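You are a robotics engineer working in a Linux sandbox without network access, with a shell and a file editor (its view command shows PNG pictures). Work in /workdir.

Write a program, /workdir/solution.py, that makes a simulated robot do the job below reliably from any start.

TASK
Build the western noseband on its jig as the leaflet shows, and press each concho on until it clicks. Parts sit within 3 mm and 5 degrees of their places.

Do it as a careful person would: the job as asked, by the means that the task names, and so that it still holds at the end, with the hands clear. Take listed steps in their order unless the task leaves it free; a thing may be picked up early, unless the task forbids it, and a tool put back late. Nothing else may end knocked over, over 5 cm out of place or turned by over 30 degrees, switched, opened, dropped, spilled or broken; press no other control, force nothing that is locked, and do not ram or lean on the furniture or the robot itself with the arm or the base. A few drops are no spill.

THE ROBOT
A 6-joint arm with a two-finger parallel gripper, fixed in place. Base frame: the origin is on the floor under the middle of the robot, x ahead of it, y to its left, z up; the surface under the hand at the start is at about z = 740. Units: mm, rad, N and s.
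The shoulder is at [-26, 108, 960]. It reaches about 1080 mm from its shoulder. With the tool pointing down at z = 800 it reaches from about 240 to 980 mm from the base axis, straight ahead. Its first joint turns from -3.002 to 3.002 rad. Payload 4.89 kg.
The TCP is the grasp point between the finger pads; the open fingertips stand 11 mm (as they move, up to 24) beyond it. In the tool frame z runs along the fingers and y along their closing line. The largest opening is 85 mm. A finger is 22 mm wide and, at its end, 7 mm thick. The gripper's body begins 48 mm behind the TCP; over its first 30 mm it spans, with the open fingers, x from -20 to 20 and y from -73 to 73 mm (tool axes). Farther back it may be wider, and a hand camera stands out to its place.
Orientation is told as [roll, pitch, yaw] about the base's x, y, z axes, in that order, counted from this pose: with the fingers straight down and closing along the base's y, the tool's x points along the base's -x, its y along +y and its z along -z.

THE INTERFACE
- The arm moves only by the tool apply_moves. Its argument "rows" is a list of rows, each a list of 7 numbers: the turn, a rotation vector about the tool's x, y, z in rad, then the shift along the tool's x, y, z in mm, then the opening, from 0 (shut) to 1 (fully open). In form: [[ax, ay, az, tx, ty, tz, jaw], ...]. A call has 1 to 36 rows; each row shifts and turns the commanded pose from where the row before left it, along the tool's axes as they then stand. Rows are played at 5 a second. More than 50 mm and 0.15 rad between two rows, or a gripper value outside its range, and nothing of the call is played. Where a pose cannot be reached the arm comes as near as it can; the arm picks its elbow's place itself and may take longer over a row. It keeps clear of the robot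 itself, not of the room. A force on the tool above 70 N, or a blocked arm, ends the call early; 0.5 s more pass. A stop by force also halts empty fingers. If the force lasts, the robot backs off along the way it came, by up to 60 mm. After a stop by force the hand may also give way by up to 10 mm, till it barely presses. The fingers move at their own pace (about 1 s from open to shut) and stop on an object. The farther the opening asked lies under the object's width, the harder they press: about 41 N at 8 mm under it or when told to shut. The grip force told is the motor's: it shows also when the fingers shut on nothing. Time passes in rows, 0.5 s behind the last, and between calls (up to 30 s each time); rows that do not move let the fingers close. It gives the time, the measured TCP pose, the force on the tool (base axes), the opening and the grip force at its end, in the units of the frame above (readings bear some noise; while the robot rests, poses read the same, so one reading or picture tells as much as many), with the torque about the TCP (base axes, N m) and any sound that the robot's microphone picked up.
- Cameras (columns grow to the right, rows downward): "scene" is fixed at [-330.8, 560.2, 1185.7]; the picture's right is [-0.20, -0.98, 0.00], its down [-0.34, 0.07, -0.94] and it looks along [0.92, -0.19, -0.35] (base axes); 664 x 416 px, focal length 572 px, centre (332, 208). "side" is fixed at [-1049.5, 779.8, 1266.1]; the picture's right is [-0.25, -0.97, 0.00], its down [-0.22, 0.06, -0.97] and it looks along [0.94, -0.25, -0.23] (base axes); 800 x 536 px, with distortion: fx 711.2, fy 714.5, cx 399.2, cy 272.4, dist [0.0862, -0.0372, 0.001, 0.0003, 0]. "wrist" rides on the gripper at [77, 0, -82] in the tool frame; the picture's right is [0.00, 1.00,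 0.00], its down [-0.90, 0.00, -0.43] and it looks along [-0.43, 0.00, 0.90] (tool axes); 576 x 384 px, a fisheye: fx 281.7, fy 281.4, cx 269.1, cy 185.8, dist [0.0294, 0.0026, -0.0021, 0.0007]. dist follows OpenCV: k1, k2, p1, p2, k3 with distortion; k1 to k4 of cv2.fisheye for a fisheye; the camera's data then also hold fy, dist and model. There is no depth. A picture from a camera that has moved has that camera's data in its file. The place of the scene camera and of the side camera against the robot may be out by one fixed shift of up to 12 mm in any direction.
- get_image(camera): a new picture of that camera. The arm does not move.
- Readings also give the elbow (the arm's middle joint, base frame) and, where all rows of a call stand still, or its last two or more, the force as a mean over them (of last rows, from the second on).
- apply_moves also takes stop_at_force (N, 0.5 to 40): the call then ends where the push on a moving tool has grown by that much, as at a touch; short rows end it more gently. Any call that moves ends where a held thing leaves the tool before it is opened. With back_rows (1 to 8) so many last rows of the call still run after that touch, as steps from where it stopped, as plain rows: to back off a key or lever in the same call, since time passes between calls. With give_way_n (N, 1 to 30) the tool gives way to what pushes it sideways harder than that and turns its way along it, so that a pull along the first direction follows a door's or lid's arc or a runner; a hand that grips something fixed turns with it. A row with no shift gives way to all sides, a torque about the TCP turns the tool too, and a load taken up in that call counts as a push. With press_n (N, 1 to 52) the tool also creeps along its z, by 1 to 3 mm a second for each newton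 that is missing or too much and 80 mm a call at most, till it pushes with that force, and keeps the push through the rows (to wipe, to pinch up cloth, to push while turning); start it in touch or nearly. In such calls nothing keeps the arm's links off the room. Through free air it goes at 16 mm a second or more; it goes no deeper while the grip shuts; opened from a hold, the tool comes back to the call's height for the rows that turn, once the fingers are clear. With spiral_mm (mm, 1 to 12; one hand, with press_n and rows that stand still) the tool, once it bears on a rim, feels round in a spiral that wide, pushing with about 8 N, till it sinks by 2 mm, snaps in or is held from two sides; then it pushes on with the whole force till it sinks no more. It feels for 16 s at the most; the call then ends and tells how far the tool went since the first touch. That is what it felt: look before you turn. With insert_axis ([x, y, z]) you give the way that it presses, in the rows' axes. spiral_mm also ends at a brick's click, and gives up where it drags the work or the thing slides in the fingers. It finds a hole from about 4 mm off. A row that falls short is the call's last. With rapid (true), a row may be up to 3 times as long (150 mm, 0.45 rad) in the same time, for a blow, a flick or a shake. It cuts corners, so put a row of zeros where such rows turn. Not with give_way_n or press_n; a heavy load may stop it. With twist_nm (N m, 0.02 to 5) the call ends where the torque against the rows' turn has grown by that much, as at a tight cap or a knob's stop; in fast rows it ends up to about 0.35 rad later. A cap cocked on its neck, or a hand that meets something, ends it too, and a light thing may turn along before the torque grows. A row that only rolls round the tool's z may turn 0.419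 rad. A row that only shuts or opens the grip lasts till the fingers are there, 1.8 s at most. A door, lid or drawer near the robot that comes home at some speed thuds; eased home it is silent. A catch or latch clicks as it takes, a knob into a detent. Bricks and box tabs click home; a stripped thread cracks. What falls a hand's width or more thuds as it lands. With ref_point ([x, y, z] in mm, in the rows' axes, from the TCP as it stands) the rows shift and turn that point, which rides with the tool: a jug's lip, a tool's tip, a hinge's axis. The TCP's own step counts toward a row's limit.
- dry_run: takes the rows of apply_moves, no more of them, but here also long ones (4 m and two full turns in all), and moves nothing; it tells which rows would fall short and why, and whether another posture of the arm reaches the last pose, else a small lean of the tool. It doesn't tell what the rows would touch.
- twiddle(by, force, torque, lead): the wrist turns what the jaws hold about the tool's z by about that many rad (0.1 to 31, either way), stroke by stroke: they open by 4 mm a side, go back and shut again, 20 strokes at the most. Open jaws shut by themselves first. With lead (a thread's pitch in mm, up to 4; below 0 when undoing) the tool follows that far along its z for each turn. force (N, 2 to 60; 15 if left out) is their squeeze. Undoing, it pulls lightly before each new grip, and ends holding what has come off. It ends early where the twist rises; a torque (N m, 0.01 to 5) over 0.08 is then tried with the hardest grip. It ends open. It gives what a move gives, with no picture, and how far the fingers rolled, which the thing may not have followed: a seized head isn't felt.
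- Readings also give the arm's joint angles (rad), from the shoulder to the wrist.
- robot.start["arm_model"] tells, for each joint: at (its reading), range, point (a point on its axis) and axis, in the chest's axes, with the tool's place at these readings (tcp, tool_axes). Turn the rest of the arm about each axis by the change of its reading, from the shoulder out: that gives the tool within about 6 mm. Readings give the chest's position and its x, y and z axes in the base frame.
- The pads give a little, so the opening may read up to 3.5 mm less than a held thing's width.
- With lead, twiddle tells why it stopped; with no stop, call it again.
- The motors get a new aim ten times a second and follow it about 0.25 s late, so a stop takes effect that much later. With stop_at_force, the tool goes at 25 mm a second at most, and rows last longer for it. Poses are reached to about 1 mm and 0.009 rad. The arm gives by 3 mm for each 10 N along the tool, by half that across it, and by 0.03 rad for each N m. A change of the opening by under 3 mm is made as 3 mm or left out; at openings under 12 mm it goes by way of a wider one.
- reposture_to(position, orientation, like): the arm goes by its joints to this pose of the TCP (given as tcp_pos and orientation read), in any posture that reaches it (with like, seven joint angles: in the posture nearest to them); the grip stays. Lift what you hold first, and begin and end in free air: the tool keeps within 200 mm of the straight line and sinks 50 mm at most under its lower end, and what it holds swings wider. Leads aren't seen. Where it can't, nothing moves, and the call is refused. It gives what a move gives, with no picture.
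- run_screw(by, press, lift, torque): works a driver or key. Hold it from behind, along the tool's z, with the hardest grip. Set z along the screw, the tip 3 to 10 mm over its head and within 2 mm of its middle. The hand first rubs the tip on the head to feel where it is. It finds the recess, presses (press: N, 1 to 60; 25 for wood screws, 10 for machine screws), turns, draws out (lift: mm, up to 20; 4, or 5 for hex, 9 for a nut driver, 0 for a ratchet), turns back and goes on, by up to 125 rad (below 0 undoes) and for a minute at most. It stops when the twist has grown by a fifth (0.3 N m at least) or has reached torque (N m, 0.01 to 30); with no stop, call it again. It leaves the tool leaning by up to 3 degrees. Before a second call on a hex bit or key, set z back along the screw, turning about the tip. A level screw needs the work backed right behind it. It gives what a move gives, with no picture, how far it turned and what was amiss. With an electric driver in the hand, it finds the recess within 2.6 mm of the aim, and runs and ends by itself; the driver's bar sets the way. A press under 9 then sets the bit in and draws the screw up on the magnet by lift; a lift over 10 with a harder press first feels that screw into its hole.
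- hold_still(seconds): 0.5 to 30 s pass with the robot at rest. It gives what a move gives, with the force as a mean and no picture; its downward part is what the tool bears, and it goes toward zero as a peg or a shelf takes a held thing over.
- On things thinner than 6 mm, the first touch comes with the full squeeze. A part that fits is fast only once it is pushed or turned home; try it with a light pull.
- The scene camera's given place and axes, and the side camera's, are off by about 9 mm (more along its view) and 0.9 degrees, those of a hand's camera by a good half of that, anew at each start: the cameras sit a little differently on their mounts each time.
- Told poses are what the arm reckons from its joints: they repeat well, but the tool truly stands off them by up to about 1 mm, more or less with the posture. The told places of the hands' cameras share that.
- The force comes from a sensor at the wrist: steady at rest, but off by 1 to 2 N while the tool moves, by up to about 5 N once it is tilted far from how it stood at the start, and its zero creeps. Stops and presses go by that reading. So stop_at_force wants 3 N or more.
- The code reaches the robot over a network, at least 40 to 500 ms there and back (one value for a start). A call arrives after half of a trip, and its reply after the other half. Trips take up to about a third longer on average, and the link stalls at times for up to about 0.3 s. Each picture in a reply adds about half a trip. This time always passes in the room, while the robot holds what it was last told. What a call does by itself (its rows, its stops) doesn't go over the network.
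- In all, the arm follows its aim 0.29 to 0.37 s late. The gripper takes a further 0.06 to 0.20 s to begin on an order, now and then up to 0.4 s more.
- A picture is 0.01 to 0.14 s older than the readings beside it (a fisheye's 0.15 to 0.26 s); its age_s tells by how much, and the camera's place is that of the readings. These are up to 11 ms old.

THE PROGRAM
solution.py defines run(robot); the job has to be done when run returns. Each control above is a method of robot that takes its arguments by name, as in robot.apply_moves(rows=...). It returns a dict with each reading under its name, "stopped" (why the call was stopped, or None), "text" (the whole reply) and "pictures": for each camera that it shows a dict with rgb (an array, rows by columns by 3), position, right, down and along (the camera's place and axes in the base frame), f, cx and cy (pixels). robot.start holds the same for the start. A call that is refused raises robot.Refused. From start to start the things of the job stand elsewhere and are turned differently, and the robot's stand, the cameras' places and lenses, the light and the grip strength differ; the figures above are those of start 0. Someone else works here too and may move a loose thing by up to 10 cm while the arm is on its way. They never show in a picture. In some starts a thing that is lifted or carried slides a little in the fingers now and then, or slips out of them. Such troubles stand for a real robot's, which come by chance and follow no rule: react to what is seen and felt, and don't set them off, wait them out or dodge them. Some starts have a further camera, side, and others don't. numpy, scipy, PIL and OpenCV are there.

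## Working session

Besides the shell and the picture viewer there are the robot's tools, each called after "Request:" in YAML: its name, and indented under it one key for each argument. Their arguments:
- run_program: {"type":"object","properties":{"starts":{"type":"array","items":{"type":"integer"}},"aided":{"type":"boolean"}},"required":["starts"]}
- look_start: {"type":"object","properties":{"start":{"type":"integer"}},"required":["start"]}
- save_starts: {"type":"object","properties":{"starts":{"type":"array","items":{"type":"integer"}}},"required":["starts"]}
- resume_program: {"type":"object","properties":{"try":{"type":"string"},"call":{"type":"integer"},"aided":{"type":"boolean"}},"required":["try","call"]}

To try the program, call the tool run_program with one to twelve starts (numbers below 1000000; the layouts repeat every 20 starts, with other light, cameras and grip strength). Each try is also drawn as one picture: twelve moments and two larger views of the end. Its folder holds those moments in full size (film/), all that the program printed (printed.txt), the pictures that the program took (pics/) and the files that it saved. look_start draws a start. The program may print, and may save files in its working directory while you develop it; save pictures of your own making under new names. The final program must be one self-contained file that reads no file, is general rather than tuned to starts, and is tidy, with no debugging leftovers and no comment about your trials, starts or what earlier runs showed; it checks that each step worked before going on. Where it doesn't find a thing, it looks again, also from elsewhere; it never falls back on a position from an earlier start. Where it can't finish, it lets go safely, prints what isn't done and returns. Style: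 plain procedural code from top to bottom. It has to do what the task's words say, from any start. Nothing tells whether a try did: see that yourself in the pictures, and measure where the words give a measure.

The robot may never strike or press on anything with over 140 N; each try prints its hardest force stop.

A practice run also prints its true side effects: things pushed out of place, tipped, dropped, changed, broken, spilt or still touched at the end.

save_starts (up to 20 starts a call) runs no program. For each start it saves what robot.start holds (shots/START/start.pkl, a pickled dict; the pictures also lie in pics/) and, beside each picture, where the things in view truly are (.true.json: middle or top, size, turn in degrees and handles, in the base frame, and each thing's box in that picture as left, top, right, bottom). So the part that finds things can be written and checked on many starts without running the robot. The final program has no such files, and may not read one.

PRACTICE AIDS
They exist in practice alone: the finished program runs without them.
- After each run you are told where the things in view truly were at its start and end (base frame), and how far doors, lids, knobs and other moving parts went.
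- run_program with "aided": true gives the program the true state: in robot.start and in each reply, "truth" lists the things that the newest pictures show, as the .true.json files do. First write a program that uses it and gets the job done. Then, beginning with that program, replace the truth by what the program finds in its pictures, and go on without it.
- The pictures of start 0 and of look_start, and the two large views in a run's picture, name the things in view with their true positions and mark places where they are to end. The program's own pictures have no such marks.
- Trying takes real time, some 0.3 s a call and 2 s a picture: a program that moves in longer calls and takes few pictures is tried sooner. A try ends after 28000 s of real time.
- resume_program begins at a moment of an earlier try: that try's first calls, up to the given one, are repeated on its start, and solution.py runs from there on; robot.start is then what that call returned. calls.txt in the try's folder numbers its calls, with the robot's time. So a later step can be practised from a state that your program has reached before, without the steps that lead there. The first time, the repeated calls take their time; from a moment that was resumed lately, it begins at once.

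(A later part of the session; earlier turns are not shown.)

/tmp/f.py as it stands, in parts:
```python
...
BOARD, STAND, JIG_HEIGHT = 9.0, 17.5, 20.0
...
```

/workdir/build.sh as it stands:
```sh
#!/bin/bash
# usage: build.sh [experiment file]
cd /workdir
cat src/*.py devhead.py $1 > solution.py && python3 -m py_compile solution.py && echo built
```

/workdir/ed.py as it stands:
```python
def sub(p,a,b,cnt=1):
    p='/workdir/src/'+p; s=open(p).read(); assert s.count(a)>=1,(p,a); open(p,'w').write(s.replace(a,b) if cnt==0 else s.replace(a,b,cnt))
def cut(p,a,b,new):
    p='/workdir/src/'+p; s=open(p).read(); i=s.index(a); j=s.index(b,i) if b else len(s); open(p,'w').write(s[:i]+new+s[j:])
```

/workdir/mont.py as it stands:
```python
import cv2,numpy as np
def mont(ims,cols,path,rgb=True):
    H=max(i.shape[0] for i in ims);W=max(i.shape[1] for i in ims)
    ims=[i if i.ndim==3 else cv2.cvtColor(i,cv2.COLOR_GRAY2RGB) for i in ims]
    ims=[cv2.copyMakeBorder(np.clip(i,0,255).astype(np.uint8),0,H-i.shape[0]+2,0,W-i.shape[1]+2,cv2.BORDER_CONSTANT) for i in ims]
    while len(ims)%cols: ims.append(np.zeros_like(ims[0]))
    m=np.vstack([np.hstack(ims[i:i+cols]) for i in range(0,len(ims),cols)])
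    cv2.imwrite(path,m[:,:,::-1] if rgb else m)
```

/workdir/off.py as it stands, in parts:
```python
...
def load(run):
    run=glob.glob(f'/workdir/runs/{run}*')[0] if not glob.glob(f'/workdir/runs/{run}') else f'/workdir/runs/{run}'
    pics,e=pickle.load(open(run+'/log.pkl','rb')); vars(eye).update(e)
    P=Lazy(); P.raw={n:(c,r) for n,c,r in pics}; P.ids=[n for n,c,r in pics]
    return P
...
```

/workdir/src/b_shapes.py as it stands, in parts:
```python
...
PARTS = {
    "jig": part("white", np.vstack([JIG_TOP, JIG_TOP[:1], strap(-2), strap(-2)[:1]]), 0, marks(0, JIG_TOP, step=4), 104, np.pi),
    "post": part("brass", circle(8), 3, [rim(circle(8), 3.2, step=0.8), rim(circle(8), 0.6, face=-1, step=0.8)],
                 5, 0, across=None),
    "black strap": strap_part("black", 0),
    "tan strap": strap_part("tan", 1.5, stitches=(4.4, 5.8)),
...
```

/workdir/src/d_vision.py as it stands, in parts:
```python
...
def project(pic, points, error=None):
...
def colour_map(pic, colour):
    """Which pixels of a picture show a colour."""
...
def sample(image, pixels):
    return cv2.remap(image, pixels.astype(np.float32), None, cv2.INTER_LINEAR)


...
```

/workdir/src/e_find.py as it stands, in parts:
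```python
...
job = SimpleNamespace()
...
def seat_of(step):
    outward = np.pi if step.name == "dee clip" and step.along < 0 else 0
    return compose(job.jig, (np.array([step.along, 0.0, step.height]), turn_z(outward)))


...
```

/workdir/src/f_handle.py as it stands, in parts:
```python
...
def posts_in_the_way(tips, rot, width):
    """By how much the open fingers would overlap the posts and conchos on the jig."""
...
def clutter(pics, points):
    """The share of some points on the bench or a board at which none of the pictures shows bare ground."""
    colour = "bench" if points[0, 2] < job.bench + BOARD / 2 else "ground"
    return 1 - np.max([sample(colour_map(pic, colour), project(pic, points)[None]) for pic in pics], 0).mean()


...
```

```bash
cd /workdir; cat src/f_handle.py src/g_job.py
```

```text
# ---------------------------------------------------------------- picking and placing

# Other ways to try when a grip is blocked: a turn for a round part, a shift along the part for the rest.
GRIP_VARIANTS = ((0, 0), (-1.5, 9), (0.8, -9), (-0.8, 17), (0.4, -17), (-1.15, 0))


def grip_yaw(step, pose, variant=0):
    """The tool's yaw for picking a part that suits both the place where it lies and the place where it goes."""
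    shape, here, yaw, seat = PARTS[step.name], heading(pose[0]), twist_of(pose[1]), seat_of(step)
    if shape.across is None:
        wanted = lean_way(pose[1]) + np.pi if lean_of(pose[1]) > 0.3 else here
        return nearest_yaw(yaw + shape.period / 2, shape.period, wanted + GRIP_VARIANTS[variant][0])
    turn = wrap(yaw_of(seat[1]) - yaw, shape.period)
    options = [yaw + (-1) ** variant * shape.across + side for side in (np.pi / 2, -np.pi / 2)]
    return min(options, key=lambda option: wrap(option - here) ** 2 + 2 * wrap(option + turn - heading(seat[0])) ** 2)


def grip_on(step, pose, variant):
    """Where the fingertips go for one way of gripping a part, and the tool's axes, about square to the part."""
    shape = PARTS[step.name]
    rot = tilted(min(lean_of(pose[1]), FALLEN), lean_way(pose[1])) @ pointing(grip_yaw(step, pose, variant))
    if step.name == "post":
        return pose[0] + 8 * pose[1][:, 2] - 5 * rot[:, 0], rot
    shift = 0 if shape.across is None else GRIP_VARIANTS[variant][1] * min(1, shape.size / 100)
    return pose[0] + pose[1] @ [shape.grip_x, 0, 1.5 if "concho" in step.name else -2.3] + shift * rot[:, 0], rot


def posts_in_the_way(tips, rot, width):
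    """By how much the open fingers would overlap the posts and conchos on the jig."""
    overlap, half = 0.0, width / 2
    for step in job.done:
        if step.name == "post" or "concho" in step.name:
            radius = 2.5 if step.name == "post" else PARTS[step.name].size
            along, across, depth = (np.r_[seat_of(step)[0][:2], job.bench + JIG_HEIGHT + 17] - tips) @ rot
            if depth < 1 and half - radius - 3 < abs(across) < half + radius + 15:
                overlap += max(0, 13 + radius - abs(along))
    return overlap


def within_reach(tips, rot):
    """The tool's axes, pitched no more than the arm needs to get its fingertips to a place."""
    if apart(tips, arm.pivot) < 870:
        return rot
    outward = flat(heading(tips))
    for pitch in np.sign(rot[:, 0] @ outward) * np.radians([0, 4, 8, 12, 16, 20, 25, 30, 35]):
        pitched = rot @ Rotation.from_euler("y", pitch).as_matrix()
        if reachable(tips + 4 * outward + 50 * UP, pitched):
            return pitched
    raise Trouble("a part lies out of reach")


def outline_in_hand(name, grip):
    """Points round a held part in the tool's frame, to keep it out of the search for other things."""
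    shape = PARTS[name]
    outline = cv2.convexHull(shape.outline.astype(np.float32))[:, 0]
    outline = outline[::max(1, len(outline) // 24)]
    outline = outline + 2 * np.sign(outline)
    return np.vstack([grip[0] + np.c_[outline, np.full(len(outline), z)] @ grip[1].T for z in (-1, shape.height + 1)])


def grasp(name, pose, tips, rot, margin, to_ground=False, span=None):
    """Shuts the fingers with their tips at a place and lifts. Returns the part's pose in the tool's frame.

    With span, the part's extent between the fingers, any hold on it will do.
    """
    width, slack, give = (span, 11, span - 2.5) if span else (PARTS[name].width, 3.5, 3.5)
    place = tips - finger_reach(width) * rot[:, 2]
    above = place - 22 * rot[:, 2]
    travel(np.r_[above[:2], max(above[2], job.bench + 70)], rot, width + 2 * margin, rest=0)
    if feel_down(above, 20, 4, 0) is not None:
        raise Mishap("something is in the way of the fingers")
    settle(above, 0.8, 1)
    beyond = 4 * to_ground
    short = feel_down(place - beyond * UP, 5, 4, beyond + 3.5)
    if short is None:
        settle(place, 0.6, 2)
    elif short > beyond + slack:
        raise Mishap("something is in the way of the fingers")
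    elif to_ground:
        move(arm.position + 1.2 * UP, rest=1)
    move(opening=0)
    note("gripped", name, brief(), place, short)
    if not -give < arm.reading["gripper_width"] - width < 2.5:
        release(margin)
        raise Mishap("the fingers missed the part")
    grip = relative(pose, measured())
    grip[0][1] -= (grip[0] + grip[1] @ [PARTS[name].grip_x, 0, 10 * (name == "post")])[1]
    arm.load, arm.origin = [outline_in_hand(name, grip)], (arm.position, arm.rot)
    move(arm.position + 14 * UP, step=7)
    return grip


def ground_under(position):
    """The height of the jig's top, a board or the bench, whichever a part at that place can be above."""
    along, across, _ = relative((position, np.eye(3)), job.jig)[0]
    levels = (0, BOARD, JIG_HEIGHT) if abs(along) < 146 and abs(across) < 53 else (0, BOARD)
    return job.bench + max((level for level in levels if job.bench + level < position[2] + 2.5), default=0)


def pick(step, pose):
    """Takes a part that lies about level."""
    variants = np.roll(np.arange(len(GRIP_VARIANTS)), -job.blocked)
    ways = [grip_on(step, pose, variant) for variant in variants]
    tips, rot = min(ways, key=lambda way: posts_in_the_way(*way, PARTS[step.name].width))
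    rot = within_reach(tips, rot)
    if step.name == "post":
        tips[2] = max(tips[2], job.bench + BOARD + 1.5)
        return grasp(step.name, pose, tips, rot, 9)
    tips[2] = max(tips[2], ground_under(pose[0]) - 1 + abs(rot[2, :2]) @ [6, PARTS[step.name].width / 2 + 3])
    return grasp(step.name, pose, tips, rot, 7)


def pick_fallen_post(pose):
    """Takes a post by its shank, clear of the flange, with its tip toward the camera."""
    position, axis, ahead = pose[0], pose[1][:, 2], flat(lean_way(pose[1]))
    flange = FLANGE @ pose[1].T
    lowest = min(flange[:, 2].min(), 20 * axis[2] - 0.7)
    level = max(min(7 * axis[2], 16 * axis[2]) - 2.5, lowest)
    edge = (flange[flange[:, 2] > level - 2] @ ahead).max(initial=-20) + 1.5
    tips = position + level * UP + max(edge + 11, 12 * axis @ ahead) * ahead
    return grasp("post", pose, tips, pointing(lean_way(pose[1]) + np.pi), 5, to_ground=level == lowest)


def pick_fallen_concho(name, pose):
    """Takes a concho across its rim, with its face toward the camera as far as the bench allows."""
    middle = pose[0] + 2.75 * pose[1][:, 2]
    ground = (pose[0] + solids_of(name)[0][0] @ pose[1].T)[:, 2].min()
    if lean_of(pose[1]) < np.radians(160):
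        tips = np.r_[middle[:2], max(middle[2] - 4, ground + 1)]
        return grasp(name, pose, tips, pointing(lean_way(pose[1]) + np.pi), 6)
    yaw = heading(middle) + GRIP_VARIANTS[job.blocked % len(GRIP_VARIANTS)][0]
    tips = np.r_[middle[:2], ground + 5.5] + 6.5 * flat(yaw)
    return grasp(name, pose, tips, pointing(yaw, np.radians(-30)), 6, to_ground=True)


def release(margin):
    arm.load = []
    move(opening=arm.reading["gripper_width"] + 2 * margin, rest=1)


def carry(position, rot):
    move(np.r_[arm.position[:2], max(position[2], arm.position[2])], step=15)
    move(position, rot, step=22, rest=2)


def put_back():
    """Sets the held part down where it was taken from."""
    position, rot = arm.origin
    carry(np.r_[position[:2], max(arm.position[2], job.bench + 75)], rot)
    feel_down(position - 10 * UP, 5, 4, 14)
    release(6)


def set_aside(grip, pitch):
    """Sets the held part down in the clear, with the hand pitched that far. Returns about where it lies."""
    yaw = heading(job.spot) + LOW_YAW * (pitch > 0)
    carry(job.spot + (50 + finger_reach(0)) * UP, pointing(yaw))
    rot = pointing(yaw, pitch)
    place = job.spot - rot @ grip[0] * [1, 1, 0] - (arm.load[0] @ rot[2]).min() * UP
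    move(place + 25 * UP, rot, step=10, rest=1)
    feel_down(place - 15 * UP, 3, 4, 21)
    note("stand", measured()[0] - place, arm.reading["force"])
    release(6 if arm.reading["gripper_width"] < 10 else 3)
    move(arm.position - 20 * rot[:, 2] + 25 * UP, step=10)
    move(np.r_[arm.position[:2], job.bench + 85], pointing(yaw + 0.8))
    return job.spot, np.eye(3)


def turn_up(step, pose):
    """Takes a part that has fallen over, turns it toward upright and sets it down. Returns about where it lies."""
    job.spot = clear_spot() if job.spot is None else job.spot
    if step.name == "post":
        grip = pick_fallen_post(pose)
    else:
        grip = pick_fallen_concho(step.name, pose) if "concho" in step.name else pick(step, pose)
    face = grip[1][:, 2]
    return set_aside(grip, np.clip(nearest_yaw(np.arctan2(face[0], -face[2]), 2 * np.pi, 1.0) - 0.3, 0, np.radians(68)))


def clutter(pics, points):
    """The share of some points on the bench or a board at which none of the pictures shows bare ground."""
    colour = "bench" if points[0, 2] < job.bench + BOARD / 2 else "ground"
    return 1 - np.max([sample(colour_map(pic, colour), project(pic, points)[None]) for pic in pics], 0).mean()


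def roomy_grips(name, pose, pics):
    """Ways to get the fingers round a part from straight above, as (tips, axes, span), those with most room first."""
    body = pose[0] + (np.vstack([FLANGE, SHANK]) if name == "post" else PARTS[name].edges[:, 0]) @ pose[1].T
    middle = pose[0] + 3 * pose[1][:, 2]
    ground = ground_under(np.r_[middle[:2], body[:, 2].min()])
    middle[2] = max(ground + 1, body[:, 2].min() - 2.3)
    yaws, shifts = heading(middle) + np.radians(np.arange(-90, 90, 10)), (0, 4, -4, 7.5, -7.5)
    if "strap" in name:
        yaws, shifts = [nearest_yaw(twist_of(pose[1]), np.pi, heading(middle))], (45, -45, 75, -75, 100, -100)
    finger = np.array([[x, y, 0] for x in np.arange(-12, 13, 2) for y in np.arange(1, 13, 2)])
    ways = []
    for yaw in yaws:
        for shift in shifts:
            rot = pointing(yaw)
            local = (body - middle) @ rot
            across = local[abs(local[:, 0] - shift) < max(13, 50 - abs(shift)), 1]
            span, tips = np.ptp(across), middle + rot @ [shift, (across.min() + across.max()) / 2, 0]
            feet = np.vstack([(finger + [0, span / 2 + 2, 0]) * side for side in (1, -1)]) @ rot.T + np.r_[tips[:2], ground]
            cost = posts_in_the_way(tips, rot, span) if ground > job.bench + BOARD else 100 * clutter(pics, feet)
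            ways.append((cost + 2 * abs(shift) / max(shifts) + span / 10, tips, rot, span))
    ways.sort(key=lambda way: way[0])
    note("roomy", [(round(w[0], 1), round(np.degrees(yaw_of(w[2] @ HAND_DOWN))), round(w[3])) for w in ways[:4]])
    return [way[1:] for way in ways]


def pull_clear(step, pose):
    """Moves a part that lies too close to something else for its usual grip. Returns about where it lies."""
    job.spot = clear_spot() if job.spot is None else job.spot
    pics = [look_at(pose[0], heading(pose[0]) + turn, 120, FULL_OPEN) for turn in (-2.2, -0.7, 0.7, 2.2)]
    ways = roomy_grips(step.name, pose, pics)
    tips, rot, span = ways[job.blocked // 3 % len(ways)]
    grip = grasp(step.name, pose, tips, within_reach(tips, rot), 4, span=span)
    job.blocked += 1
    if "strap" not in step.name:
        return set_aside(grip, 0)
    edge = np.c_[np.arange(-60, 61, 3), np.zeros((41, 2))] @ rot.T + np.r_[pose[0][:2], job.bench]
    away = 35 * min((rot[:, 1], -rot[:, 1]), key=lambda side: clutter(pics, edge + 52 * side))
    move(arm.position + away, step=7)
    feel_down(arm.position - 14 * UP, 5, 4, 14)
    release(4)
    return pose[0] + away, pose[1]


def tool_for(step, grip):
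    """The tool's pose that puts a held part on its seat, at the handiest yaw that the part's symmetry allows."""
    position, rot = seat_of(step)
    wanted = heading(position) if step.name == "post" else nearest_yaw(yaw_of(rot), np.pi, heading(position))
    if "strap" in step.name:
        wanted = 0.75 * attitude(arm.position, arm.rot)[2] + 0.25 * heading(position)
    rot = rot @ grip[1].T
    yaw = twist_of(rot @ HAND_DOWN)
    rot = turn_z(nearest_yaw(yaw, PARTS[step.name].period, wanted) - yaw) @ rot
    return position - rot @ grip[0], rot


def check_grip(name, pic, grip):
    """Measures how a part sits in the fingers now; a slide or a pivot is believed only where it fits clearly better."""
    tool, turn = tool_pose(pic), 0.04 if PARTS[name].period else 0
    spreads = [1, 0.3, 0.6, 0.005, 0.015, turn], [4.5, 0.4, 4, 0.005, 0.015, turn], [4.5, 0.4, 4, 0.02, 0.15, 2 * turn]
    fits = [fit_pose([pic], edges_of(name), compose(tool, grip), spread, tool[1], past_load=False) for spread in spreads]
    best = np.argmax([support[0] - doubt for (_, support), doubt in zip(fits, (0, 0.12, 0.2))])
    new = relative(fits[best][0], tool)
    note("in hand", best, new[0] - grip[0], np.degrees(Rotation.from_matrix(new[1] @ grip[1].T).as_rotvec()), np.array([f[1][0] for f in fits]))
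    if fits[best][1][0] < 0.3 or new[0][2] < grip[0][2] - 4 or lean_of(new[1] @ grip[1].T) > FALLEN:
        raise Mishap("the part has slid too far in the fingers")
    return new


def hover_over(step, grip):
    """Carries a part to just above its seat and makes sure of the jig and of the grip. Returns the grip."""
    goal, rot = tool_for(step, grip)
    over = goal + (27 - step.height) * UP
    if "strap" in step.name and apart(over, arm.position) > 20:
        carry(over - 60 * flat(heading(over)), arm.rot)
        move(rot=rot)
    carry(over, rot)
    pic = look()
    if not jig_is_still(pic):
        raise Mishap("the jig was moved")
    return check_grip(step.name, pic, grip)


def lower_onto(step, goal, rot, offsets):
    """Lowers a held part into its pocket or over its post, at each offset in turn. Tells whether it got there."""
    entry = 5.5 if step.name == "post" else 19.5 - step.height
    enough = 2.0 if step.name == "post" else max(3.6, 14 - step.height)
    for along, across in offsets:
        aim = goal + rot @ [along, across, 0]
        move(aim + entry * UP, rot, step=10, rest=1)
        settle(aim + entry * UP)
        short = feel_down(aim - 5 * UP, 4, 7, 5 + min(enough, 4.5))
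        note("down", (measured()[0] - goal) @ rot)
        if short is None or short < 5 + enough:
            return True
    return False


def place(step, grip):
    """Brings a held part to its seat and lets go of it there."""
    for offsets in ([(0, 0)], [(0, 0), (1.5, 0), (-1.5, 0)], [(0, 1.3), (0, -1.3), (3, 0), (-3, 0)]):
        if lower_onto(step, *tool_for(step, hover_over(step, grip)), offsets):
            release(7)
            return
    raise Mishap("the part does not go onto its seat")


def press_home(seat):
    """Presses a concho that sits on its post with the shut fingers, till it clicks or is all the way down."""
    home = seat[0] + (PARTS["star concho"].height + finger_reach(0)) * UP
    travel(home + 25 * UP, pointing(heading(home)), opening=0)
    move(home + 9 * UP, step=10, rest=1)
    settle(home + 9 * UP, 0.6, 2)
    for force in (20, 35):
        if not arm.clicked:
            move(home - 16 * UP, step=4, touch=force)
            note("press home", force, measured()[0] - home, arm.clicked)
    arm.clicked |= measured()[0][2] < home[2] + 0.8


def is_seated(step, pose):
    shift, turn = relative(pose, seat_of(step))
    twist = wrap(twist_of(turn), PARTS[step.name].period) if PARTS[step.name].period else 0
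    most_twist, most_lean = np.radians((2.5, 12) if "concho" in step.name else (3.5, 4))
    if np.hypot(*shift[:2]) < 9: note("seated?", shift, np.degrees(twist), np.degrees(lean_of(turn)))
    return (np.hypot(*shift[:2]) < 2.2 and abs(shift[2]) < (2 if step.name == "post" else 4.8)
            and abs(twist) < most_twist and lean_of(turn) < most_lean)


# ---------------------------------------------------------------- the job

def look_again(step, expected):
    yaw = attitude(arm.position, arm.rot)[2]
    return examine(step.name, expected, (yaw, beside(yaw, expected[0])))


def fit_part(step):
    """Carries out one step of the leaflet."""
    job.step, job.blocked, job.spot, arm.clicked = step, 0, None, False
    pose, near, concho = None, None, "concho" in step.name
    for _ in range(16):
        try:
            pose = pose or find(step, near)
            near, seat = pose[0], seat_of(step)
            if concho and arm.clicked and apart(near, seat[0]) < 3:
                return
            if is_seated(step, pose):
                if not concho:
                    return
                press_home(seat)
                pose = look_again(step, seat)
            elif job.blocked % 3 == 2 or lean_of(pose[1]) > FALLEN:
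                expected = pull_clear(step, pose) if job.blocked % 3 == 2 else turn_up(step, pose)
                near, pose = expected[0], look_again(step, expected)
            else:
                place(step, pick(step, pose))
                near, pose = seat[0], look_again(step, seat)
        except Mishap as mishap:
            print(f"{step.name}: {mishap}")
            note("MISHAP", mishap)
            if arm.load:
                put_back()
                find_jig_again()
            elif arm.lost is None:
                job.blocked += 1
            pose, near, arm.lost = None, near if arm.lost is None else arm.lost, None
            move(arm.position + 10 * UP, step=10)
    raise Trouble(f"the {step.name} could not be fitted")


def check_posts():
    """Takes posts that no longer stand in their pockets off the list of what is done."""
    position, rot = job.jig
    across = nearest_yaw(yaw_of(rot) + np.pi / 2, np.pi, heading(position))
    pics = [look_at(position + shift * rot[:, 0] + 10 * flat(across), across, 110, FULL_OPEN) for shift in (-50, 50)]
    if not jig_is_still(pics[0]):
        find_jig_again()
        return check_posts()
    for step in list(job.done):
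        pic = pics[step.along > 0]
        pose, support = fit_pose([pic], post_edges, seat_of(step), [0.7, 0.7, 0, 0, 0, 0])
        note("post check", step.along, support, colour_share(pic, "post", pose))
        if support[0] < 0.35 or colour_share(pic, "post", pose) < 0.4:
            job.step = step
            pose = look_again(step, seat_of(step))
            if not (pose and is_seated(step, pose)):
                job.done.remove(step)


def build():
    for _ in range(3):
        for step in STEPS:
            if step.name == "black strap":
                check_posts()
                if len(job.done) < len(POCKETS):
                    break
            if step not in job.done:
                note("----", step); mark()
                fit_part(step)
                job.done.append(step)
        else:
            return
    raise Trouble("the posts do not stay in their pockets")


def run(robot):
    wake(robot)
    job.bench, job.done, job.emptied = BENCH_Z, [], []
    try:
        survey()
        build()
        print("The noseband is complete.")
    except (Trouble, Mishap, robot.Refused) as trouble:
        print(f"Stopped: {trouble}. Not done:", ", ".join(step.name for step in STEPS if step not in job.done))
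        if arm.load:
            put_back()
    travel(np.r_[arm.position[:2], job.bench + 200])
```

```bash
cd /workdir; cat devhead.py xfull.py xdrop.py x6.py x6.json; cat steps.py n.sh show.py ed.py; ls runs | tail -30
```

```text
# ======== dev only
import pickle, time
np.set_printoptions(linewidth=250, suppress=True, precision=2)
_log = open("notes.txt", "w"); _pics = []; _calls = [0]
def note(*a):
    s = " ".join(f"{x:.2f}" if isinstance(x, (float, np.floating)) else str(x) for x in a)
    _log.write(f"[{_calls[0]}] {s}\n"); _log.flush()
_STD = ('t','tcp_pos','orientation','force','wrist_torque','gripper_width','grasp_force','joint angles','elbow','chest position','chest axes',"joints allow a turn about the tool's z of",'mean force')
def brief(r=None):
    r = r or arm.reading
    return f"{np.array(r['tcp_pos']) + arm.bias} o{r['orientation']} F{r['force']} w{r['gripper_width']}/{r['grasp_force']}"
class Spy:
    def __init__(self, robot): self._r = robot; self.start = robot.start; self.Refused = robot.Refused
    def __getattr__(self, name):
        def f(**kw):
            r = getattr(self._r, name)(**kw); _calls[0] += 1
            if name == "get_image":
                c = dict(r["pictures"][kw["camera"]]); c["rgb"] = cv2.imencode(".png", c["rgb"])[1]
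                _pics.append((_calls[0], c, {k: v for k, v in arm.reading.items() if k != "pictures"}))
            elif name != "dry_run":
                ex = [l for l in r["text"].split("\n") if l.split(":")[0] not in _STD]
                if ex: note("   !", brief(r), [e[:170] for e in ex])
            return r
        return f
def dump():
    pickle.dump((_pics, vars(eye)), open("log.pkl", "wb"))
    pickle.dump(_states, open("states.pkl", "wb"))
_states = {}
def mark():
    _states[_calls[0]] = pickle.dumps((vars(eye), {k: (len(v) if k == "done" else v) for k, v in vars(job).items() if k not in ("pics", "step")}, {k: v for k, v in vars(arm).items() if k not in ("robot", "reading")}))
def restore(robot, run, call):
    wake(robot); _calls[0] = call
    e, j, a = pickle.loads(pickle.load(open(f"/workdir/runs/{run}/states.pkl", "rb"))[call])
    vars(eye).update(e); vars(job).update(j); vars(arm).update(a); job.done = STEPS[:job.done]

_run = run
def run(robot):
    try:
        _run(Spy(robot))
    finally: dump()
# dev: lets parts go at random points of the carry
_rng = np.random.default_rng()
_carry, _dropped = carry, set()
def carry(position, rot):
    if not arm.load or job.step in _dropped or apart(position, seat_of(job.step)[0]) > 75:
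        return _carry(position, rot)
    _dropped.add(job.step)
    if _rng.random() > 0.6:
        return _carry(position, rot)
    move(np.r_[arm.position[:2], max(position[2], arm.position[2])], step=15)
    rows = rows_to(position, rot, 22) + 4 * [[0.0] * 7]
    k = int(_rng.integers(0, len(rows) - 3)) if _rng.random() < 0.6 else len(rows) - 4 - int(_rng.integers(0, 6))
    rows = [list(r) for r in rows[:max(k, 0) + 3]]
    for r in rows[max(k, 0):]: r[6] = min(1, (arm.reading["gripper_width"] + 12) / 85)
    for f in range(0, len(rows), 36): arm.reading = arm.robot.apply_moves(rows=rows[f:f + 36])
    arm.position, arm.rot = measured(); arm.opening = min(85, arm.reading["gripper_width"])
    arm.load, arm.lost = [], arm.position
    note("DROP", job.step.name, arm.position, relative((arm.position, np.eye(3)), job.jig)[0])
    raise Mishap("dropped on purpose")
_run = run
def run(robot):
    global print
    print = lambda *a: (note("PRINT", *a), __import__("builtins").print(*a) if "purpose" not in a[0] and "missed" not in a[0] and "way" not in a[0] else 0)
    try: _run(Spy(robot))
    finally: dump()
import json
RUN, STATE, CALL, N, NEAR = json.load(open("/workdir/x6.json"))
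def run(robot):
    global find
    robot = Spy(robot)
    try:
        restore(robot, RUN, STATE); _calls[0] = CALL
        arm.position, arm.rot = measured(); arm.opening = min(85, arm.reading["gripper_width"]); arm.load = []
        job.pics = []; job.leads[STEPS[len(job.done)].name] = []
        first, _find = [arm.position], find
        find = lambda step, near=None: _find(step, first.pop() if first else near)
        for step in STEPS[len(job.done):][:N]:
            note("----", step); fit_part(step); job.done.append(step)
        travel(np.r_[arm.position[:2], job.bench + 200])
    finally: dump()
["024_start82", 195, 206, 1, null]
# steps.py run : one line per step that had a drop or a mishap
import sys,glob,re
for d in sorted(glob.glob(f'/workdir/runs/{sys.argv[1]}*')):
    print('==',d.split('/')[-1]); L=[l.replace('np.float64','').replace('array','') for l in open(d+'/notes.txt')]
    idx=[i for i,l in enumerate(L) if '----' in l]+[len(L)]
    for a,b in zip(idx,idx[1:]):
        S=L[a:b]; call=lambda l:int(re.match(r'\[(\d+)',l)[1])
        if not any('MISHAP' in l or 'stand' in l for l in S) and call(S[-1])-call(S[0])<50: continue
        o=[]
        for l in S:
            if 'DROP' in l: o.append('DROP@'+','.join(str(round(float(x))) for x in re.findall(r'-?\d+\.\d*',l)[3:5]))
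            elif 'MISHAP' in l and 'purpose' not in l: o.append('!'+l.split('MISHAP ')[1].split()[-1 if 'finger' not in l else 2])
            elif 'examine' in l:
                m=re.search(r'\(\(\[(.*?)\]\), \((.*?)\), \((.*?)\)\) (\S+) (\S+)',l)
                o.append('x' if not m or float(m[4])<.42 or float(m[5])<.4 else f"z{float(m[1].split(',')[2])-740:.0f}"+(f"L{float(m[3]):.0f}" if float(m[3]) else ''))
            elif 'stand' in l: o.append('UP')
            elif 'gripped' in l: o.append('g')
            elif 'jig again' in l: o.append('J')
        print(call(S[0]),re.search(r"name='(.*?)'",S[0])[1],call(S[-1])-call(S[0]),':',*o[:45])
#!/bin/bash
# n.sh run [grep pattern]
for d in /workdir/runs/$1*; do echo "== $(basename $d)"; sed 's/np.float64//g; s/array//g; s/  */ /g' $d/notes.txt | grep -v "force on the tool changed" | grep -E "${2:-.}" | cut -c1-${3:-170}; done
# show.py run ids... [h=half] [z=zoom] [c=cols]
from off import *
o=dict(a.split('=') for a in sys.argv[2:] if '=' in a); P=load(sys.argv[1])
ids=[P.ids[int(a)] if a[0]=='-' else min(P.ids,key=lambda i:abs(i-int(a))) for a in sys.argv[2:] if '=' not in a]
mont([overlay(P[i],half=float(o.get('h',0)),zoom=float(o.get('z',.7))) for i in ids],int(o.get('c',min(3,len(ids)))),'/workdir/v/a.png')
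def sub(p,a,b,cnt=1):
    p='/workdir/src/'+p; s=open(p).read(); assert s.count(a)>=1,(p,a); open(p,'w').write(s.replace(a,b) if cnt==0 else s.replace(a,b,cnt))
def cut(p,a,b,new):
    p='/workdir/src/'+p; s=open(p).read(); i=s.index(a); j=s.index(b,i) if b else len(s); open(p,'w').write(s[:i]+new+s[j:])
016_start43
016_start56
017_start43
017_start44
017_start47
017_start50
018_start0
019_start0
020_start61
020_start65
020_start66
020_start68
020_start69
020_start71
021_start61
021_start68
021_start72
021_start73
021_start74
021_start75
022_start75
023_start74
023_start77
023_start78
023_start79
024_start81
024_start82
024_start89
025_start89
026_start82
```

```bash
cd /workdir; ./n.sh 026 . 210 | head -70; cat off.py
```

```text
== 026_start82
[206] ---- Step(name='post', along=60, height=-3)
[210] candidates post [(0.98, 576, 566)]
[214] examine post (([573.19, 566.22, 740.46]), (0.0), (0.0)) 0.70 1.00
[217] felt 8.63 [0.0, -0.1, 1.9]
[218] felt 8.63 [-0.2, -0.2, 1.9]
[218] MISHAP something is in the way of the fingers
[224] candidates post [(0.94, 572, 566)]
[228] examine post (([573.36, 566.09, 740.06]), (0.0), (0.0)) 0.71 1.00
[231] felt 8.70 [-0.8, 0.1, 1.7]
[232] felt 8.80 [-1.0, -0.2, 1.7]
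[232] MISHAP something is in the way of the fingers
[238] candidates post [(0.93, 572, 566)]
[242] examine post (([573.36, 566.32, 739.97]), (0.0), (0.0)) 0.71 1.00
[250] clear spot [344.43 627.66 744.82] 44.80 True
[258] roomy [((1.6), -42, 16), ((1.6), 118, 16), ((1.6), 128, 16), ((1.6), -32, 16)]
[261] felt 15.22 [-1.0, -0.1, 1.1]
[262] felt 15.22 [-0.9, -0.6, 1.1]
[262] MISHAP something is in the way of the fingers
[268] candidates post [(0.94, 573, 566)]
[272] examine post (([573.23, 566.19, 740.34]), (0.0), (0.0)) 0.69 1.00
[275] felt 8.81 [-0.2, -0.3, 1.5]
[276] felt 8.81 [-0.1, -0.2, 1.6]
[276] MISHAP something is in the way of the fingers
[282] candidates post [(0.94, 573, 566)]
[286] examine post (([573.36, 566.12, 740.26]), (0.0), (0.0)) 0.67 1.00
[289] felt 8.82 [-0.7, -0.8, 1.8]
[290] felt 8.82 [-1.6, 0.6, 1.8]
[290] MISHAP something is in the way of the fingers
[296] candidates post [(0.89, 573, 566)]
[300] examine post (([573.58, 566.25, 739.88]), (0.0), (0.0)) 0.66 1.00
[308] roomy [((1.6), -42, 16), ((1.6), 118, 16), ((1.6), 128, 16), ((1.6), -32, 16)]
[311] felt 14.86 [-0.5, 1.3, -0.5]
[312] felt 14.96 [-1.0, 0.3, 0.1]
[312] MISHAP something is in the way of the fingers
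[318] candidates post [(0.95, 572, 566)]
[322] examine post (([573.4, 566.3, 740.2]), (0.0), (0.0)) 0.69 1.00
[325] felt 8.72 [-0.3, -0.5, 1.2]
[326] felt 8.72 [-0.4, -0.7, 1.8]
[326] MISHAP something is in the way of the fingers
[332] candidates post [(0.91, 572, 566)]
[336] examine post (([573.43, 566.14, 740.32]), (0.0), (0.0)) 0.69 1.00
[339] felt 9.02 [-0.4, 0.0, 1.7]
[340] felt 9.02 [-0.4, -0.5, 2.1]
[340] MISHAP something is in the way of the fingers
[346] candidates post [(0.96, 572, 566)]
[350] examine post (([573.71, 566.22, 740.05]), (0.0), (0.0)) 0.70 1.00
[358] roomy [((1.6), -42, 16), ((1.6), 118, 16), ((1.6), 128, 16), ((1.6), -32, 16)]
[362] gripped post [574.15 566.42 766.18] o[0.0, -0.002, 2.236] F[-0.8, 0.4, 3.0] w4.8/39.5 [573.71 566.22 765.28] None
[367] felt 14.11 [-0.1, 0.6, 1.4]
[367] stand [ 0.24 -0.28 -0.89] [-0.1, 0.6, 1.4]
[374] examine post (([345.03, 627.69, 749.5 ]), (0.0), (0.0)) 0.69 1.00
[378] gripped post [349.87 628.95 781.51] o[0.0, 0.0, 0.345] F[-0.5, 0.2, 0.9] w4.8/38.5 [349.73 629.37 781.4 ] None
[382] jig [-0.11 0.71 0. ] -0.01 [0.91]
[382] in hand 0 [0.26 0.08 0.04] [ 0.02 0.01 -0. ] [0.61 0.61 0.62]
[387] felt 5.03 [-0.8, -0.1, 1.1]
[387] down [ 0.19 0.11 -0.03]
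[393] examine post (([641.12, 534.55, 757.37]), (35.6), (0.0)) 0.64 0.99
[393] seated? [-0.07 -0.11 0.06] 0.00 0.00
import pickle,sys,time,glob
from mont import mont
exec(''.join(open(f).read() for f in sorted(glob.glob('/workdir/src/*.py'))))
np.set_printoptions(linewidth=200,suppress=True,precision=2)
def note(*a): print(*[f"{x:.2f}" if isinstance(x,(float,np.floating)) else x for x in a])
_a=np.radians(25.5)
eye.mount=(np.array([77,0,-82.]),np.array([[0,-np.cos(_a),-np.sin(_a)],[1,0,0],[0,-np.sin(_a),np.cos(_a)]]))
class Lazy(dict):
    def __missing__(s,n):
        c,r=s.raw[n]; c=dict(c); c['rgb']=cv2.imdecode(c['rgb'],1)
        p=read_picture(c,r['gripper_width']); p.name=n; p.raw=c['rgb']; p.r=r; s[n]=p; return p
def load(run):
    run=glob.glob(f'/workdir/runs/{run}*')[0] if not glob.glob(f'/workdir/runs/{run}') else f'/workdir/runs/{run}'
    pics,e=pickle.load(open(run+'/log.pkl','rb')); vars(eye).update(e)
    P=Lazy(); P.raw={n:(c,r) for n,c,r in pics}; P.ids=[n for n,c,r in pics]
    return P
def loadlog(run):
    out=[]
    for n,c,r in pickle.load(open(f'/workdir/runs/{run}/log.pkl','rb')):
        p=read_picture(c,r['gripper_width']); p.name=n; p.raw=c['rgb']; p.r=r; out.append(p)
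    return out
def overlay(pic,edges=None,pose=None,half=None,zoom=3,at=None):
    im=cv2.resize(pic.raw,None,fx=zoom,fy=zoom,interpolation=cv2.INTER_CUBIC)
    if edges is not None:
        px,n,sh=edges_in(pic,edges,pose); m=clear_view(pic)
        sh&=map_coordinates(m,px.T[::-1],order=0)>0
        for p in px[sh]:
            x,y=((p+.5)*zoom-.5).round().astype(int); im[y:y+1+(zoom>2),x:x+1+(zoom>2)]=(0,255,0)
    if half:
        if at is None: at=pose[0] if pose is not None else tool_pose(pic)[0]+24*tool_pose(pic)[1][:,2]
        c=((project(pic,np.array(at,float))+.5)*zoom).astype(int); h=int(half*zoom); im=cv2.copyMakeBorder(im,h,h,h,h,0)[max(c[1],0):c[1]+2*h,max(c[0],0):c[0]+2*h]
    im=im[::-1,::-1].copy(); cv2.putText(im,str(pic.name),(3,14),0,.5,(255,255,0),1)
    return im
COL=dict(bench=(60,120,70),wood=(170,140,90),natural=(255,150,200),tan=(200,80,0),red=(255,0,0),teal=(0,255,255),grey=(128,128,128),brass=(255,255,0),white=(255,255,255),black=(0,0,0))
def labels(pic):
    colour_map(pic,'red'); m=pic.colours; im=np.zeros_like(pic.raw)
    for k,c in COL.items(): im[m[k]]=c
    v=clear_view(pic)==0; im[v]=(pic.raw[v]*.7+[0,0,70]).astype(np.uint8)
    return im[::-1,::-1]
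```

```bash
cd /workdir; python3 show.py 026 252 254 256 258 z=1.0 c=2
```

```text
(no output)
```

View /workdir/v/a.png

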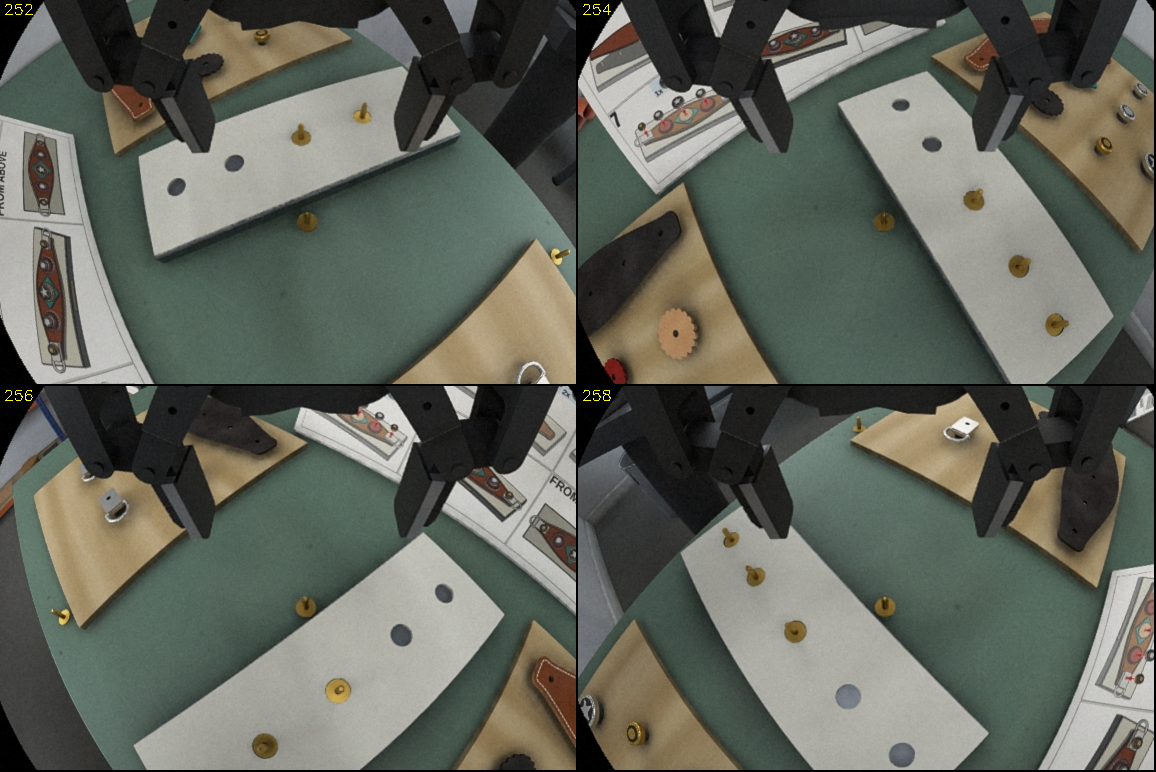

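```bash
cd /workdir; cat > t28.py <<'E'
from off import *
P=load('026')
job.bench=740.2
pts=np.array([[573.3,566.2,740.2]])+np.array([[d*np.cos(a),d*np.sin(a),0] for a in [np.radians(35.6+90)] for d in (12,16,20,24)])
for i in (252,254,256,258):
    print(i, sample(colour_map(P[i],'bench'),project(P[i],pts)[None]))
pts=np.array([[573.3,566.2,740.2]])-np.array([[d*np.cos(a),d*np.sin(a),0] for a in [np.radians(35.6+90)] for d in (12,16,20,24)])
for i in (252,254,256,258):
    print(i, sample(colour_map(P[i],'bench'),project(P[i],pts)[None]))
E
python3 t28.py
```

```text
252 [[1. 1. 1. 1.]]
254 [[1. 1. 1. 1.]]
256 [[1. 1. 1. 1.]]
258 [[1. 1. 1. 1.]]
252 [[1.   1.   0.09 0.  ]]
254 [[1.   0.25 0.   0.  ]]
256 [[0. 0. 0. 0.]]
258 [[0. 0. 0. 0.]]
```

```bash
cd /workdir; cat > e1.py <<'E'
from ed import *
cut('f_handle.py','def posts_in_the_way','def within_reach','''def in_the_way(tips, rot, width):
    """By how much the open fingers would overlap the jig, or the posts and conchos on it."""
    overlap, half = 0.0, width / 2
    if tips[2] < job.bench + JIG_HEIGHT - 4:
        corners = np.array([[x, side * (half + y), 0] for x in (-12, 0, 12) for y in (0, 15) for side in (1, -1)])
        inside = [145, 53] - abs((tips + corners @ rot.T - job.jig[0]) @ job.jig[1])[:, :2]
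        overlap += max(0, inside.min(1).max())
    for step in job.done:
        if step.name == "post" or "concho" in step.name:
            radius = 2.5 if step.name == "post" else PARTS[step.name].size
            along, across, depth = (np.r_[seat_of(step)[0][:2], job.bench + JIG_HEIGHT + 17] - tips) @ rot
            if depth < 1 and half - radius - 3 < abs(across) < half + radius + 15:
                overlap += max(0, 13 + radius - abs(along))
    return overlap


''')
sub('f_handle.py','posts_in_the_way(*way','in_the_way(*way')
sub('f_handle.py','cost = posts_in_the_way(tips, rot, span) if ground > job.bench + BOARD else 100 * clutter(pics, feet)',
 'cost = 3 * in_the_way(tips, rot, span) + (100 * clutter(pics, feet) if ground <= job.bench + BOARD else 0)')
E
python3 e1.py; ./build.sh x6.py; cat x6.json
```

```text
built
["024_start82", 195, 206, 1, null]
```

Request:
resume_program:
  try: "024_start82"
  call: 206

```text
start 82: the program ran to its end; ended at 499 s after 88 calls; force stops 0; side effects: none; picture: runs/027_start82/film.png
truly, at the start (base frame, mm): noseband jig middle [593.0, 501.0, 750.0], turned 36.0 degrees; rivet post middle [244.0, 640.0, 745.0], turned 148.0 degrees; rivet post middle [224.0, 726.0, 759.0], turned 28.0 degrees; rivet post middle [331.0, 560.0, 750.0], turned 18.0 degrees; rivet post middle [317.0, 649.0, 759.0], turned -172.0 degrees; rivet post middle [289.0, 701.0, 759.0], turned -147.0 degrees; black backing strap middle [448.0, 837.0, 760.0], turned -45.0 degrees; tan stitched strap middle [854.0, 405.0, 760.0], turned -44.0 degrees; turquoise diamond middle [794.0, 343.0, 759.0], turned -44.0 degrees; black rosette middle [322.0, 841.0, 759.0], turned -45.0 degrees; black rosette middle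 [724.0, 412.0, 759.0], turned -44.0 degrees; red rosette middle [387.0, 776.0, 759.0], turned -45.0 degrees; red rosette middle [865.0, 275.0, 759.0], turned -44.0 degrees; natural rosette middle [452.0, 711.0, 759.0], turned -45.0 degrees; dee clip middle [295.0, 757.0, 761.0], turned -45.0 degrees; dee clip middle [373.0, 679.0, 761.0], turned -45.0 degrees
truly, at the end (base frame, mm): noseband jig middle [593.0, 501.0, 750.0], turned 36.0 degrees; rivet post middle [544.0, 465.0, 767.0], turned -19.0 degrees; rivet post middle [502.0, 435.0, 767.0], turned 133.0 degrees; rivet post middle [331.0, 560.0, 750.0], turned 18.0 degrees; rivet post middle [641.0, 535.0, 767.0], turned 144.0 degrees; rivet post middle [593.0, 500.0, 767.0], turned -170.0 degrees; black backing strap middle [448.0, 837.0, 760.0], turned -45.0 degrees; tan stitched strap middle [854.0, 405.0, 760.0], turned -44.0 degrees; turquoise diamond middle [794.0, 343.0, 759.0], turned -44.0 degrees; black rosette middle [322.0, 841.0, 759.0], turned -45.0 degrees; black rosette middle [724.0, 412.0, 759.0], turned -44.0 degrees; red rosette middle [387.0, 776.0, 759.0], turned -45.0 degrees; red rosette middle [865.0, 275.0, 759.0], turned -44.0 degrees; natural rosette middle [452.0, 711.0, 759.0], turned -45.0 degrees; dee clip middle [295.0, 757.0, 761.0], turned -45.0 degrees; dee clip middle [373.0, 679.0, 761.0], turned -45.0 degrees
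post: something is in the way of the fingers
post: something is in the way of the fingers
```

```bash
cd /workdir; ./build.sh xdrop.py
```

```text
built
```

Request:
run_program:
  starts: [83,84,86]

```text
start 83: the program ran to its end; ended at 2088 s after 1145 calls; force stops 0; side effects: none; picture: runs/028_start83/film.png
truly, at the start (base frame, mm): noseband jig middle [668.0, 351.0, 750.0], turned -115.0 degrees; rivet post middle [322.0, 500.0, 750.0], turned -70.0 degrees; rivet post middle [367.0, 443.0, 745.0], turned -72.0 degrees; rivet post middle [272.0, 605.0, 759.0], turned -113.0 degrees; rivet post middle [470.0, 468.0, 759.0], turned 143.0 degrees; rivet post middle [412.0, 496.0, 759.0], turned -80.0 degrees; black backing strap middle [518.0, 695.0, 760.0], turned -45.0 degrees; tan stitched strap middle [950.0, 264.0, 760.0], turned -45.0 degrees; turquoise diamond middle [889.0, 203.0, 759.0], turned -45.0 degrees; black rosette middle [392.0, 699.0, 759.0], turned -45.0 degrees; black rosette middle [820.0, 272.0, 759.0], turned -45.0 degrees; red rosette middle [458.0, 634.0, 759.0], turned -45.0 degrees; red rosette middle [958.0, 134.0, 759.0], turned -45.0 degrees; natural rosette middle [523.0, 569.0, 759.0], turned -45.0 degrees; dee clip middle [366.0, 616.0, 761.0], turned -45.0 degrees; dee clip middle [443.0, 538.0, 761.0], turned -45.0 degrees
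truly, at the end (base frame, mm): noseband jig middle [667.0, 351.0, 750.0], turned -115.0 degrees; rivet post middle [693.0, 406.0, 767.0], turned -103.0 degrees; rivet post middle [643.0, 297.0, 767.0], turned -104.0 degrees; rivet post middle [715.0, 453.0, 767.0], turned -159.0 degrees; rivet post middle [668.0, 351.0, 767.0], turned 121.0 degrees; rivet post middle [621.0, 250.0, 767.0], turned -104.0 degrees; black backing strap middle [668.0, 352.0, 762.0], turned -115.0 degrees; tan stitched strap middle [668.0, 352.0, 765.0], turned -115.0 degrees; turquoise diamond middle [668.0, 351.0, 768.0], turned -113.0 degrees; black rosette middle [693.0, 406.0, 768.0], turned -54.0 degrees; black rosette middle [642.0, 297.0, 768.0], turned -16.0 degrees; red rosette middle [694.0, 405.0, 771.0], turned 85.0 degrees; red rosette middle [643.0, 297.0, 771.0], turned 106.0 degrees; natural rosette middle [668.0, 351.0, 771.0], turned -32.0 degrees; dee clip middle [613.0, 237.0, 770.0], turned -117.0 degrees; dee clip middle [722.0, 467.0, 770.0], turned 65.0 degrees
The noseband is complete.

start 84: the program ran to its end; ended at 1976 s after 836 calls; force stops 0; side effects: none; picture: runs/028_start84/film.png
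truly, at the start (base frame, mm): noseband jig middle [596.0, 383.0, 750.0], turned 51.0 degrees; rivet post middle [154.0, 589.0, 745.0], turned 78.0 degrees; rivet post middle [361.0, 515.0, 759.0], turned 33.0 degrees; rivet post middle [248.0, 498.0, 745.0], turned 77.0 degrees; rivet post middle [211.0, 672.0, 759.0], turned -140.0 degrees; rivet post middle [279.0, 593.0, 759.0], turned -164.0 degrees; black backing strap middle [412.0, 730.0, 760.0], turned -45.0 degrees; tan stitched strap middle [840.0, 274.0, 760.0], turned -45.0 degrees; turquoise diamond middle [779.0, 214.0, 759.0], turned -45.0 degrees; black rosette middle [286.0, 735.0, 759.0], turned -45.0 degrees; black rosette middle [710.0, 283.0, 759.0], turned -45.0 degrees; red rosette middle [351.0, 670.0, 759.0], turned -45.0 degrees; red rosette middle [849.0, 144.0, 759.0], turned -45.0 degrees; natural rosette middle [416.0, 605.0, 759.0], turned -45.0 degrees; dee clip middle [260.0, 651.0, 761.0], turned -45.0 degrees; dee clip middle [337.0, 573.0, 761.0], turned -45.0 degrees
truly, at the end (base frame, mm): noseband jig middle [596.0, 383.0, 750.0], turned 51.0 degrees; rivet post middle [526.0, 296.0, 767.0], turned 85.0 degrees; rivet post middle [634.0, 430.0, 767.0], turned 32.0 degrees; rivet post middle [666.0, 470.0, 767.0], turned 84.0 degrees; rivet post middle [559.0, 336.0, 767.0], turned 175.0 degrees; rivet post middle [596.0, 383.0, 767.0], turned 154.0 degrees; black backing strap middle [597.0, 384.0, 762.0], turned -129.0 degrees; tan stitched strap middle [596.0, 383.0, 765.0], turned -129.0 degrees; turquoise diamond middle [597.0, 383.0, 768.0], turned -129.0 degrees; black rosette middle [634.0, 430.0, 768.0], turned 72.0 degrees; black rosette middle [559.0, 336.0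, 768.0], turned 12.0 degrees; red rosette middle [351.0, 670.0, 759.0], turned -45.0 degrees; red rosette middle [849.0, 144.0, 759.0], turned -45.0 degrees; natural rosette middle [416.0, 605.0, 759.0], turned -45.0 degrees; dee clip middle [676.0, 482.0, 770.0], turned 51.0 degrees; dee clip middle [517.0, 284.0, 770.0], turned -129.0 degrees
tan strap: the part slipped out of the fingers
Stopped: no natural rosette was found. Not done: natural rosette, red rosette, red rosette, star concho, silver concho, silver concho, brass concho, brass concho

start 86: the program ran to its end; ended at 1916 s after 958 calls; force stops 0; side effects: none; picture: runs/028_start86/film.png
truly, at the start (base frame, mm): noseband jig middle [605.0, 491.0, 750.0], turned -45.0 degrees; rivet post middle [210.0, 675.0, 759.0], turned -45.0 degrees; rivet post middle [355.0, 511.0, 759.0], turned -8.0 degrees; rivet post middle [202.0, 611.0, 745.0], turned 76.0 degrees; rivet post middle [267.0, 606.0, 759.0], turned 133.0 degrees; rivet post middle [231.0, 708.0, 759.0], turned 32.0 degrees; black backing strap middle [448.0, 766.0, 760.0], turned -45.0 degrees; tan stitched strap middle [870.0, 304.0, 760.0], turned -44.0 degrees; turquoise diamond middle [810.0, 243.0, 759.0], turned -44.0 degrees; black rosette middle [322.0, 770.0, 759.0], turned -45.0 degrees; black rosette middle [740.0, 312.0, 759.0], turned -44.0 degrees; red rosette middle [387.0, 705.0, 759.0], turned -45.0 degrees; red rosette middle [880.0, 174.0, 759.0], turned -44.0 degrees; natural rosette middle [452.0, 640.0, 759.0], turned -45.0 degrees; dee clip middle [295.0, 686.0, 761.0], turned -45.0 degrees; dee clip middle [373.0, 609.0, 761.0], turned -45.0 degrees
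truly, at the end (base frame, mm): noseband jig middle [605.0, 492.0, 750.0], turned -45.0 degrees; rivet post middle [526.0, 571.0, 767.0], turned -73.0 degrees; rivet post middle [684.0, 413.0, 767.0], turned -40.0 degrees; rivet post middle [562.0, 534.0, 767.0], turned 115.0 degrees; rivet post middle [647.0, 450.0, 767.0], turned 96.0 degrees; rivet post middle [605.0, 492.0, 767.0], turned -2.0 degrees; black backing strap middle [605.0, 492.0, 762.0], turned -45.0 degrees; tan stitched strap middle [605.0, 492.0, 765.0], turned -45.0 degrees; turquoise diamond middle [605.0, 491.0, 768.0], turned -45.0 degrees; black rosette middle [647.0, 450.0, 768.0], turned 156.0 degrees; black rosette middle [562.0, 534.0, 768.0], turned 55.0 degrees; red rosette middle [647.0, 450.0, 771.0], turned -144.0 degrees; red rosette middle [562.0, 534.0, 771.0], turned -125.0 degrees; natural rosette middle [605.0, 492.0, 771.0], turned 97.0 degrees; dee clip middle [515.0, 582.0, 770.0], turned 136.0 degrees; dee clip middle [695.0, 401.0, 770.0], turned -47.0 degrees
The noseband is complete.
```

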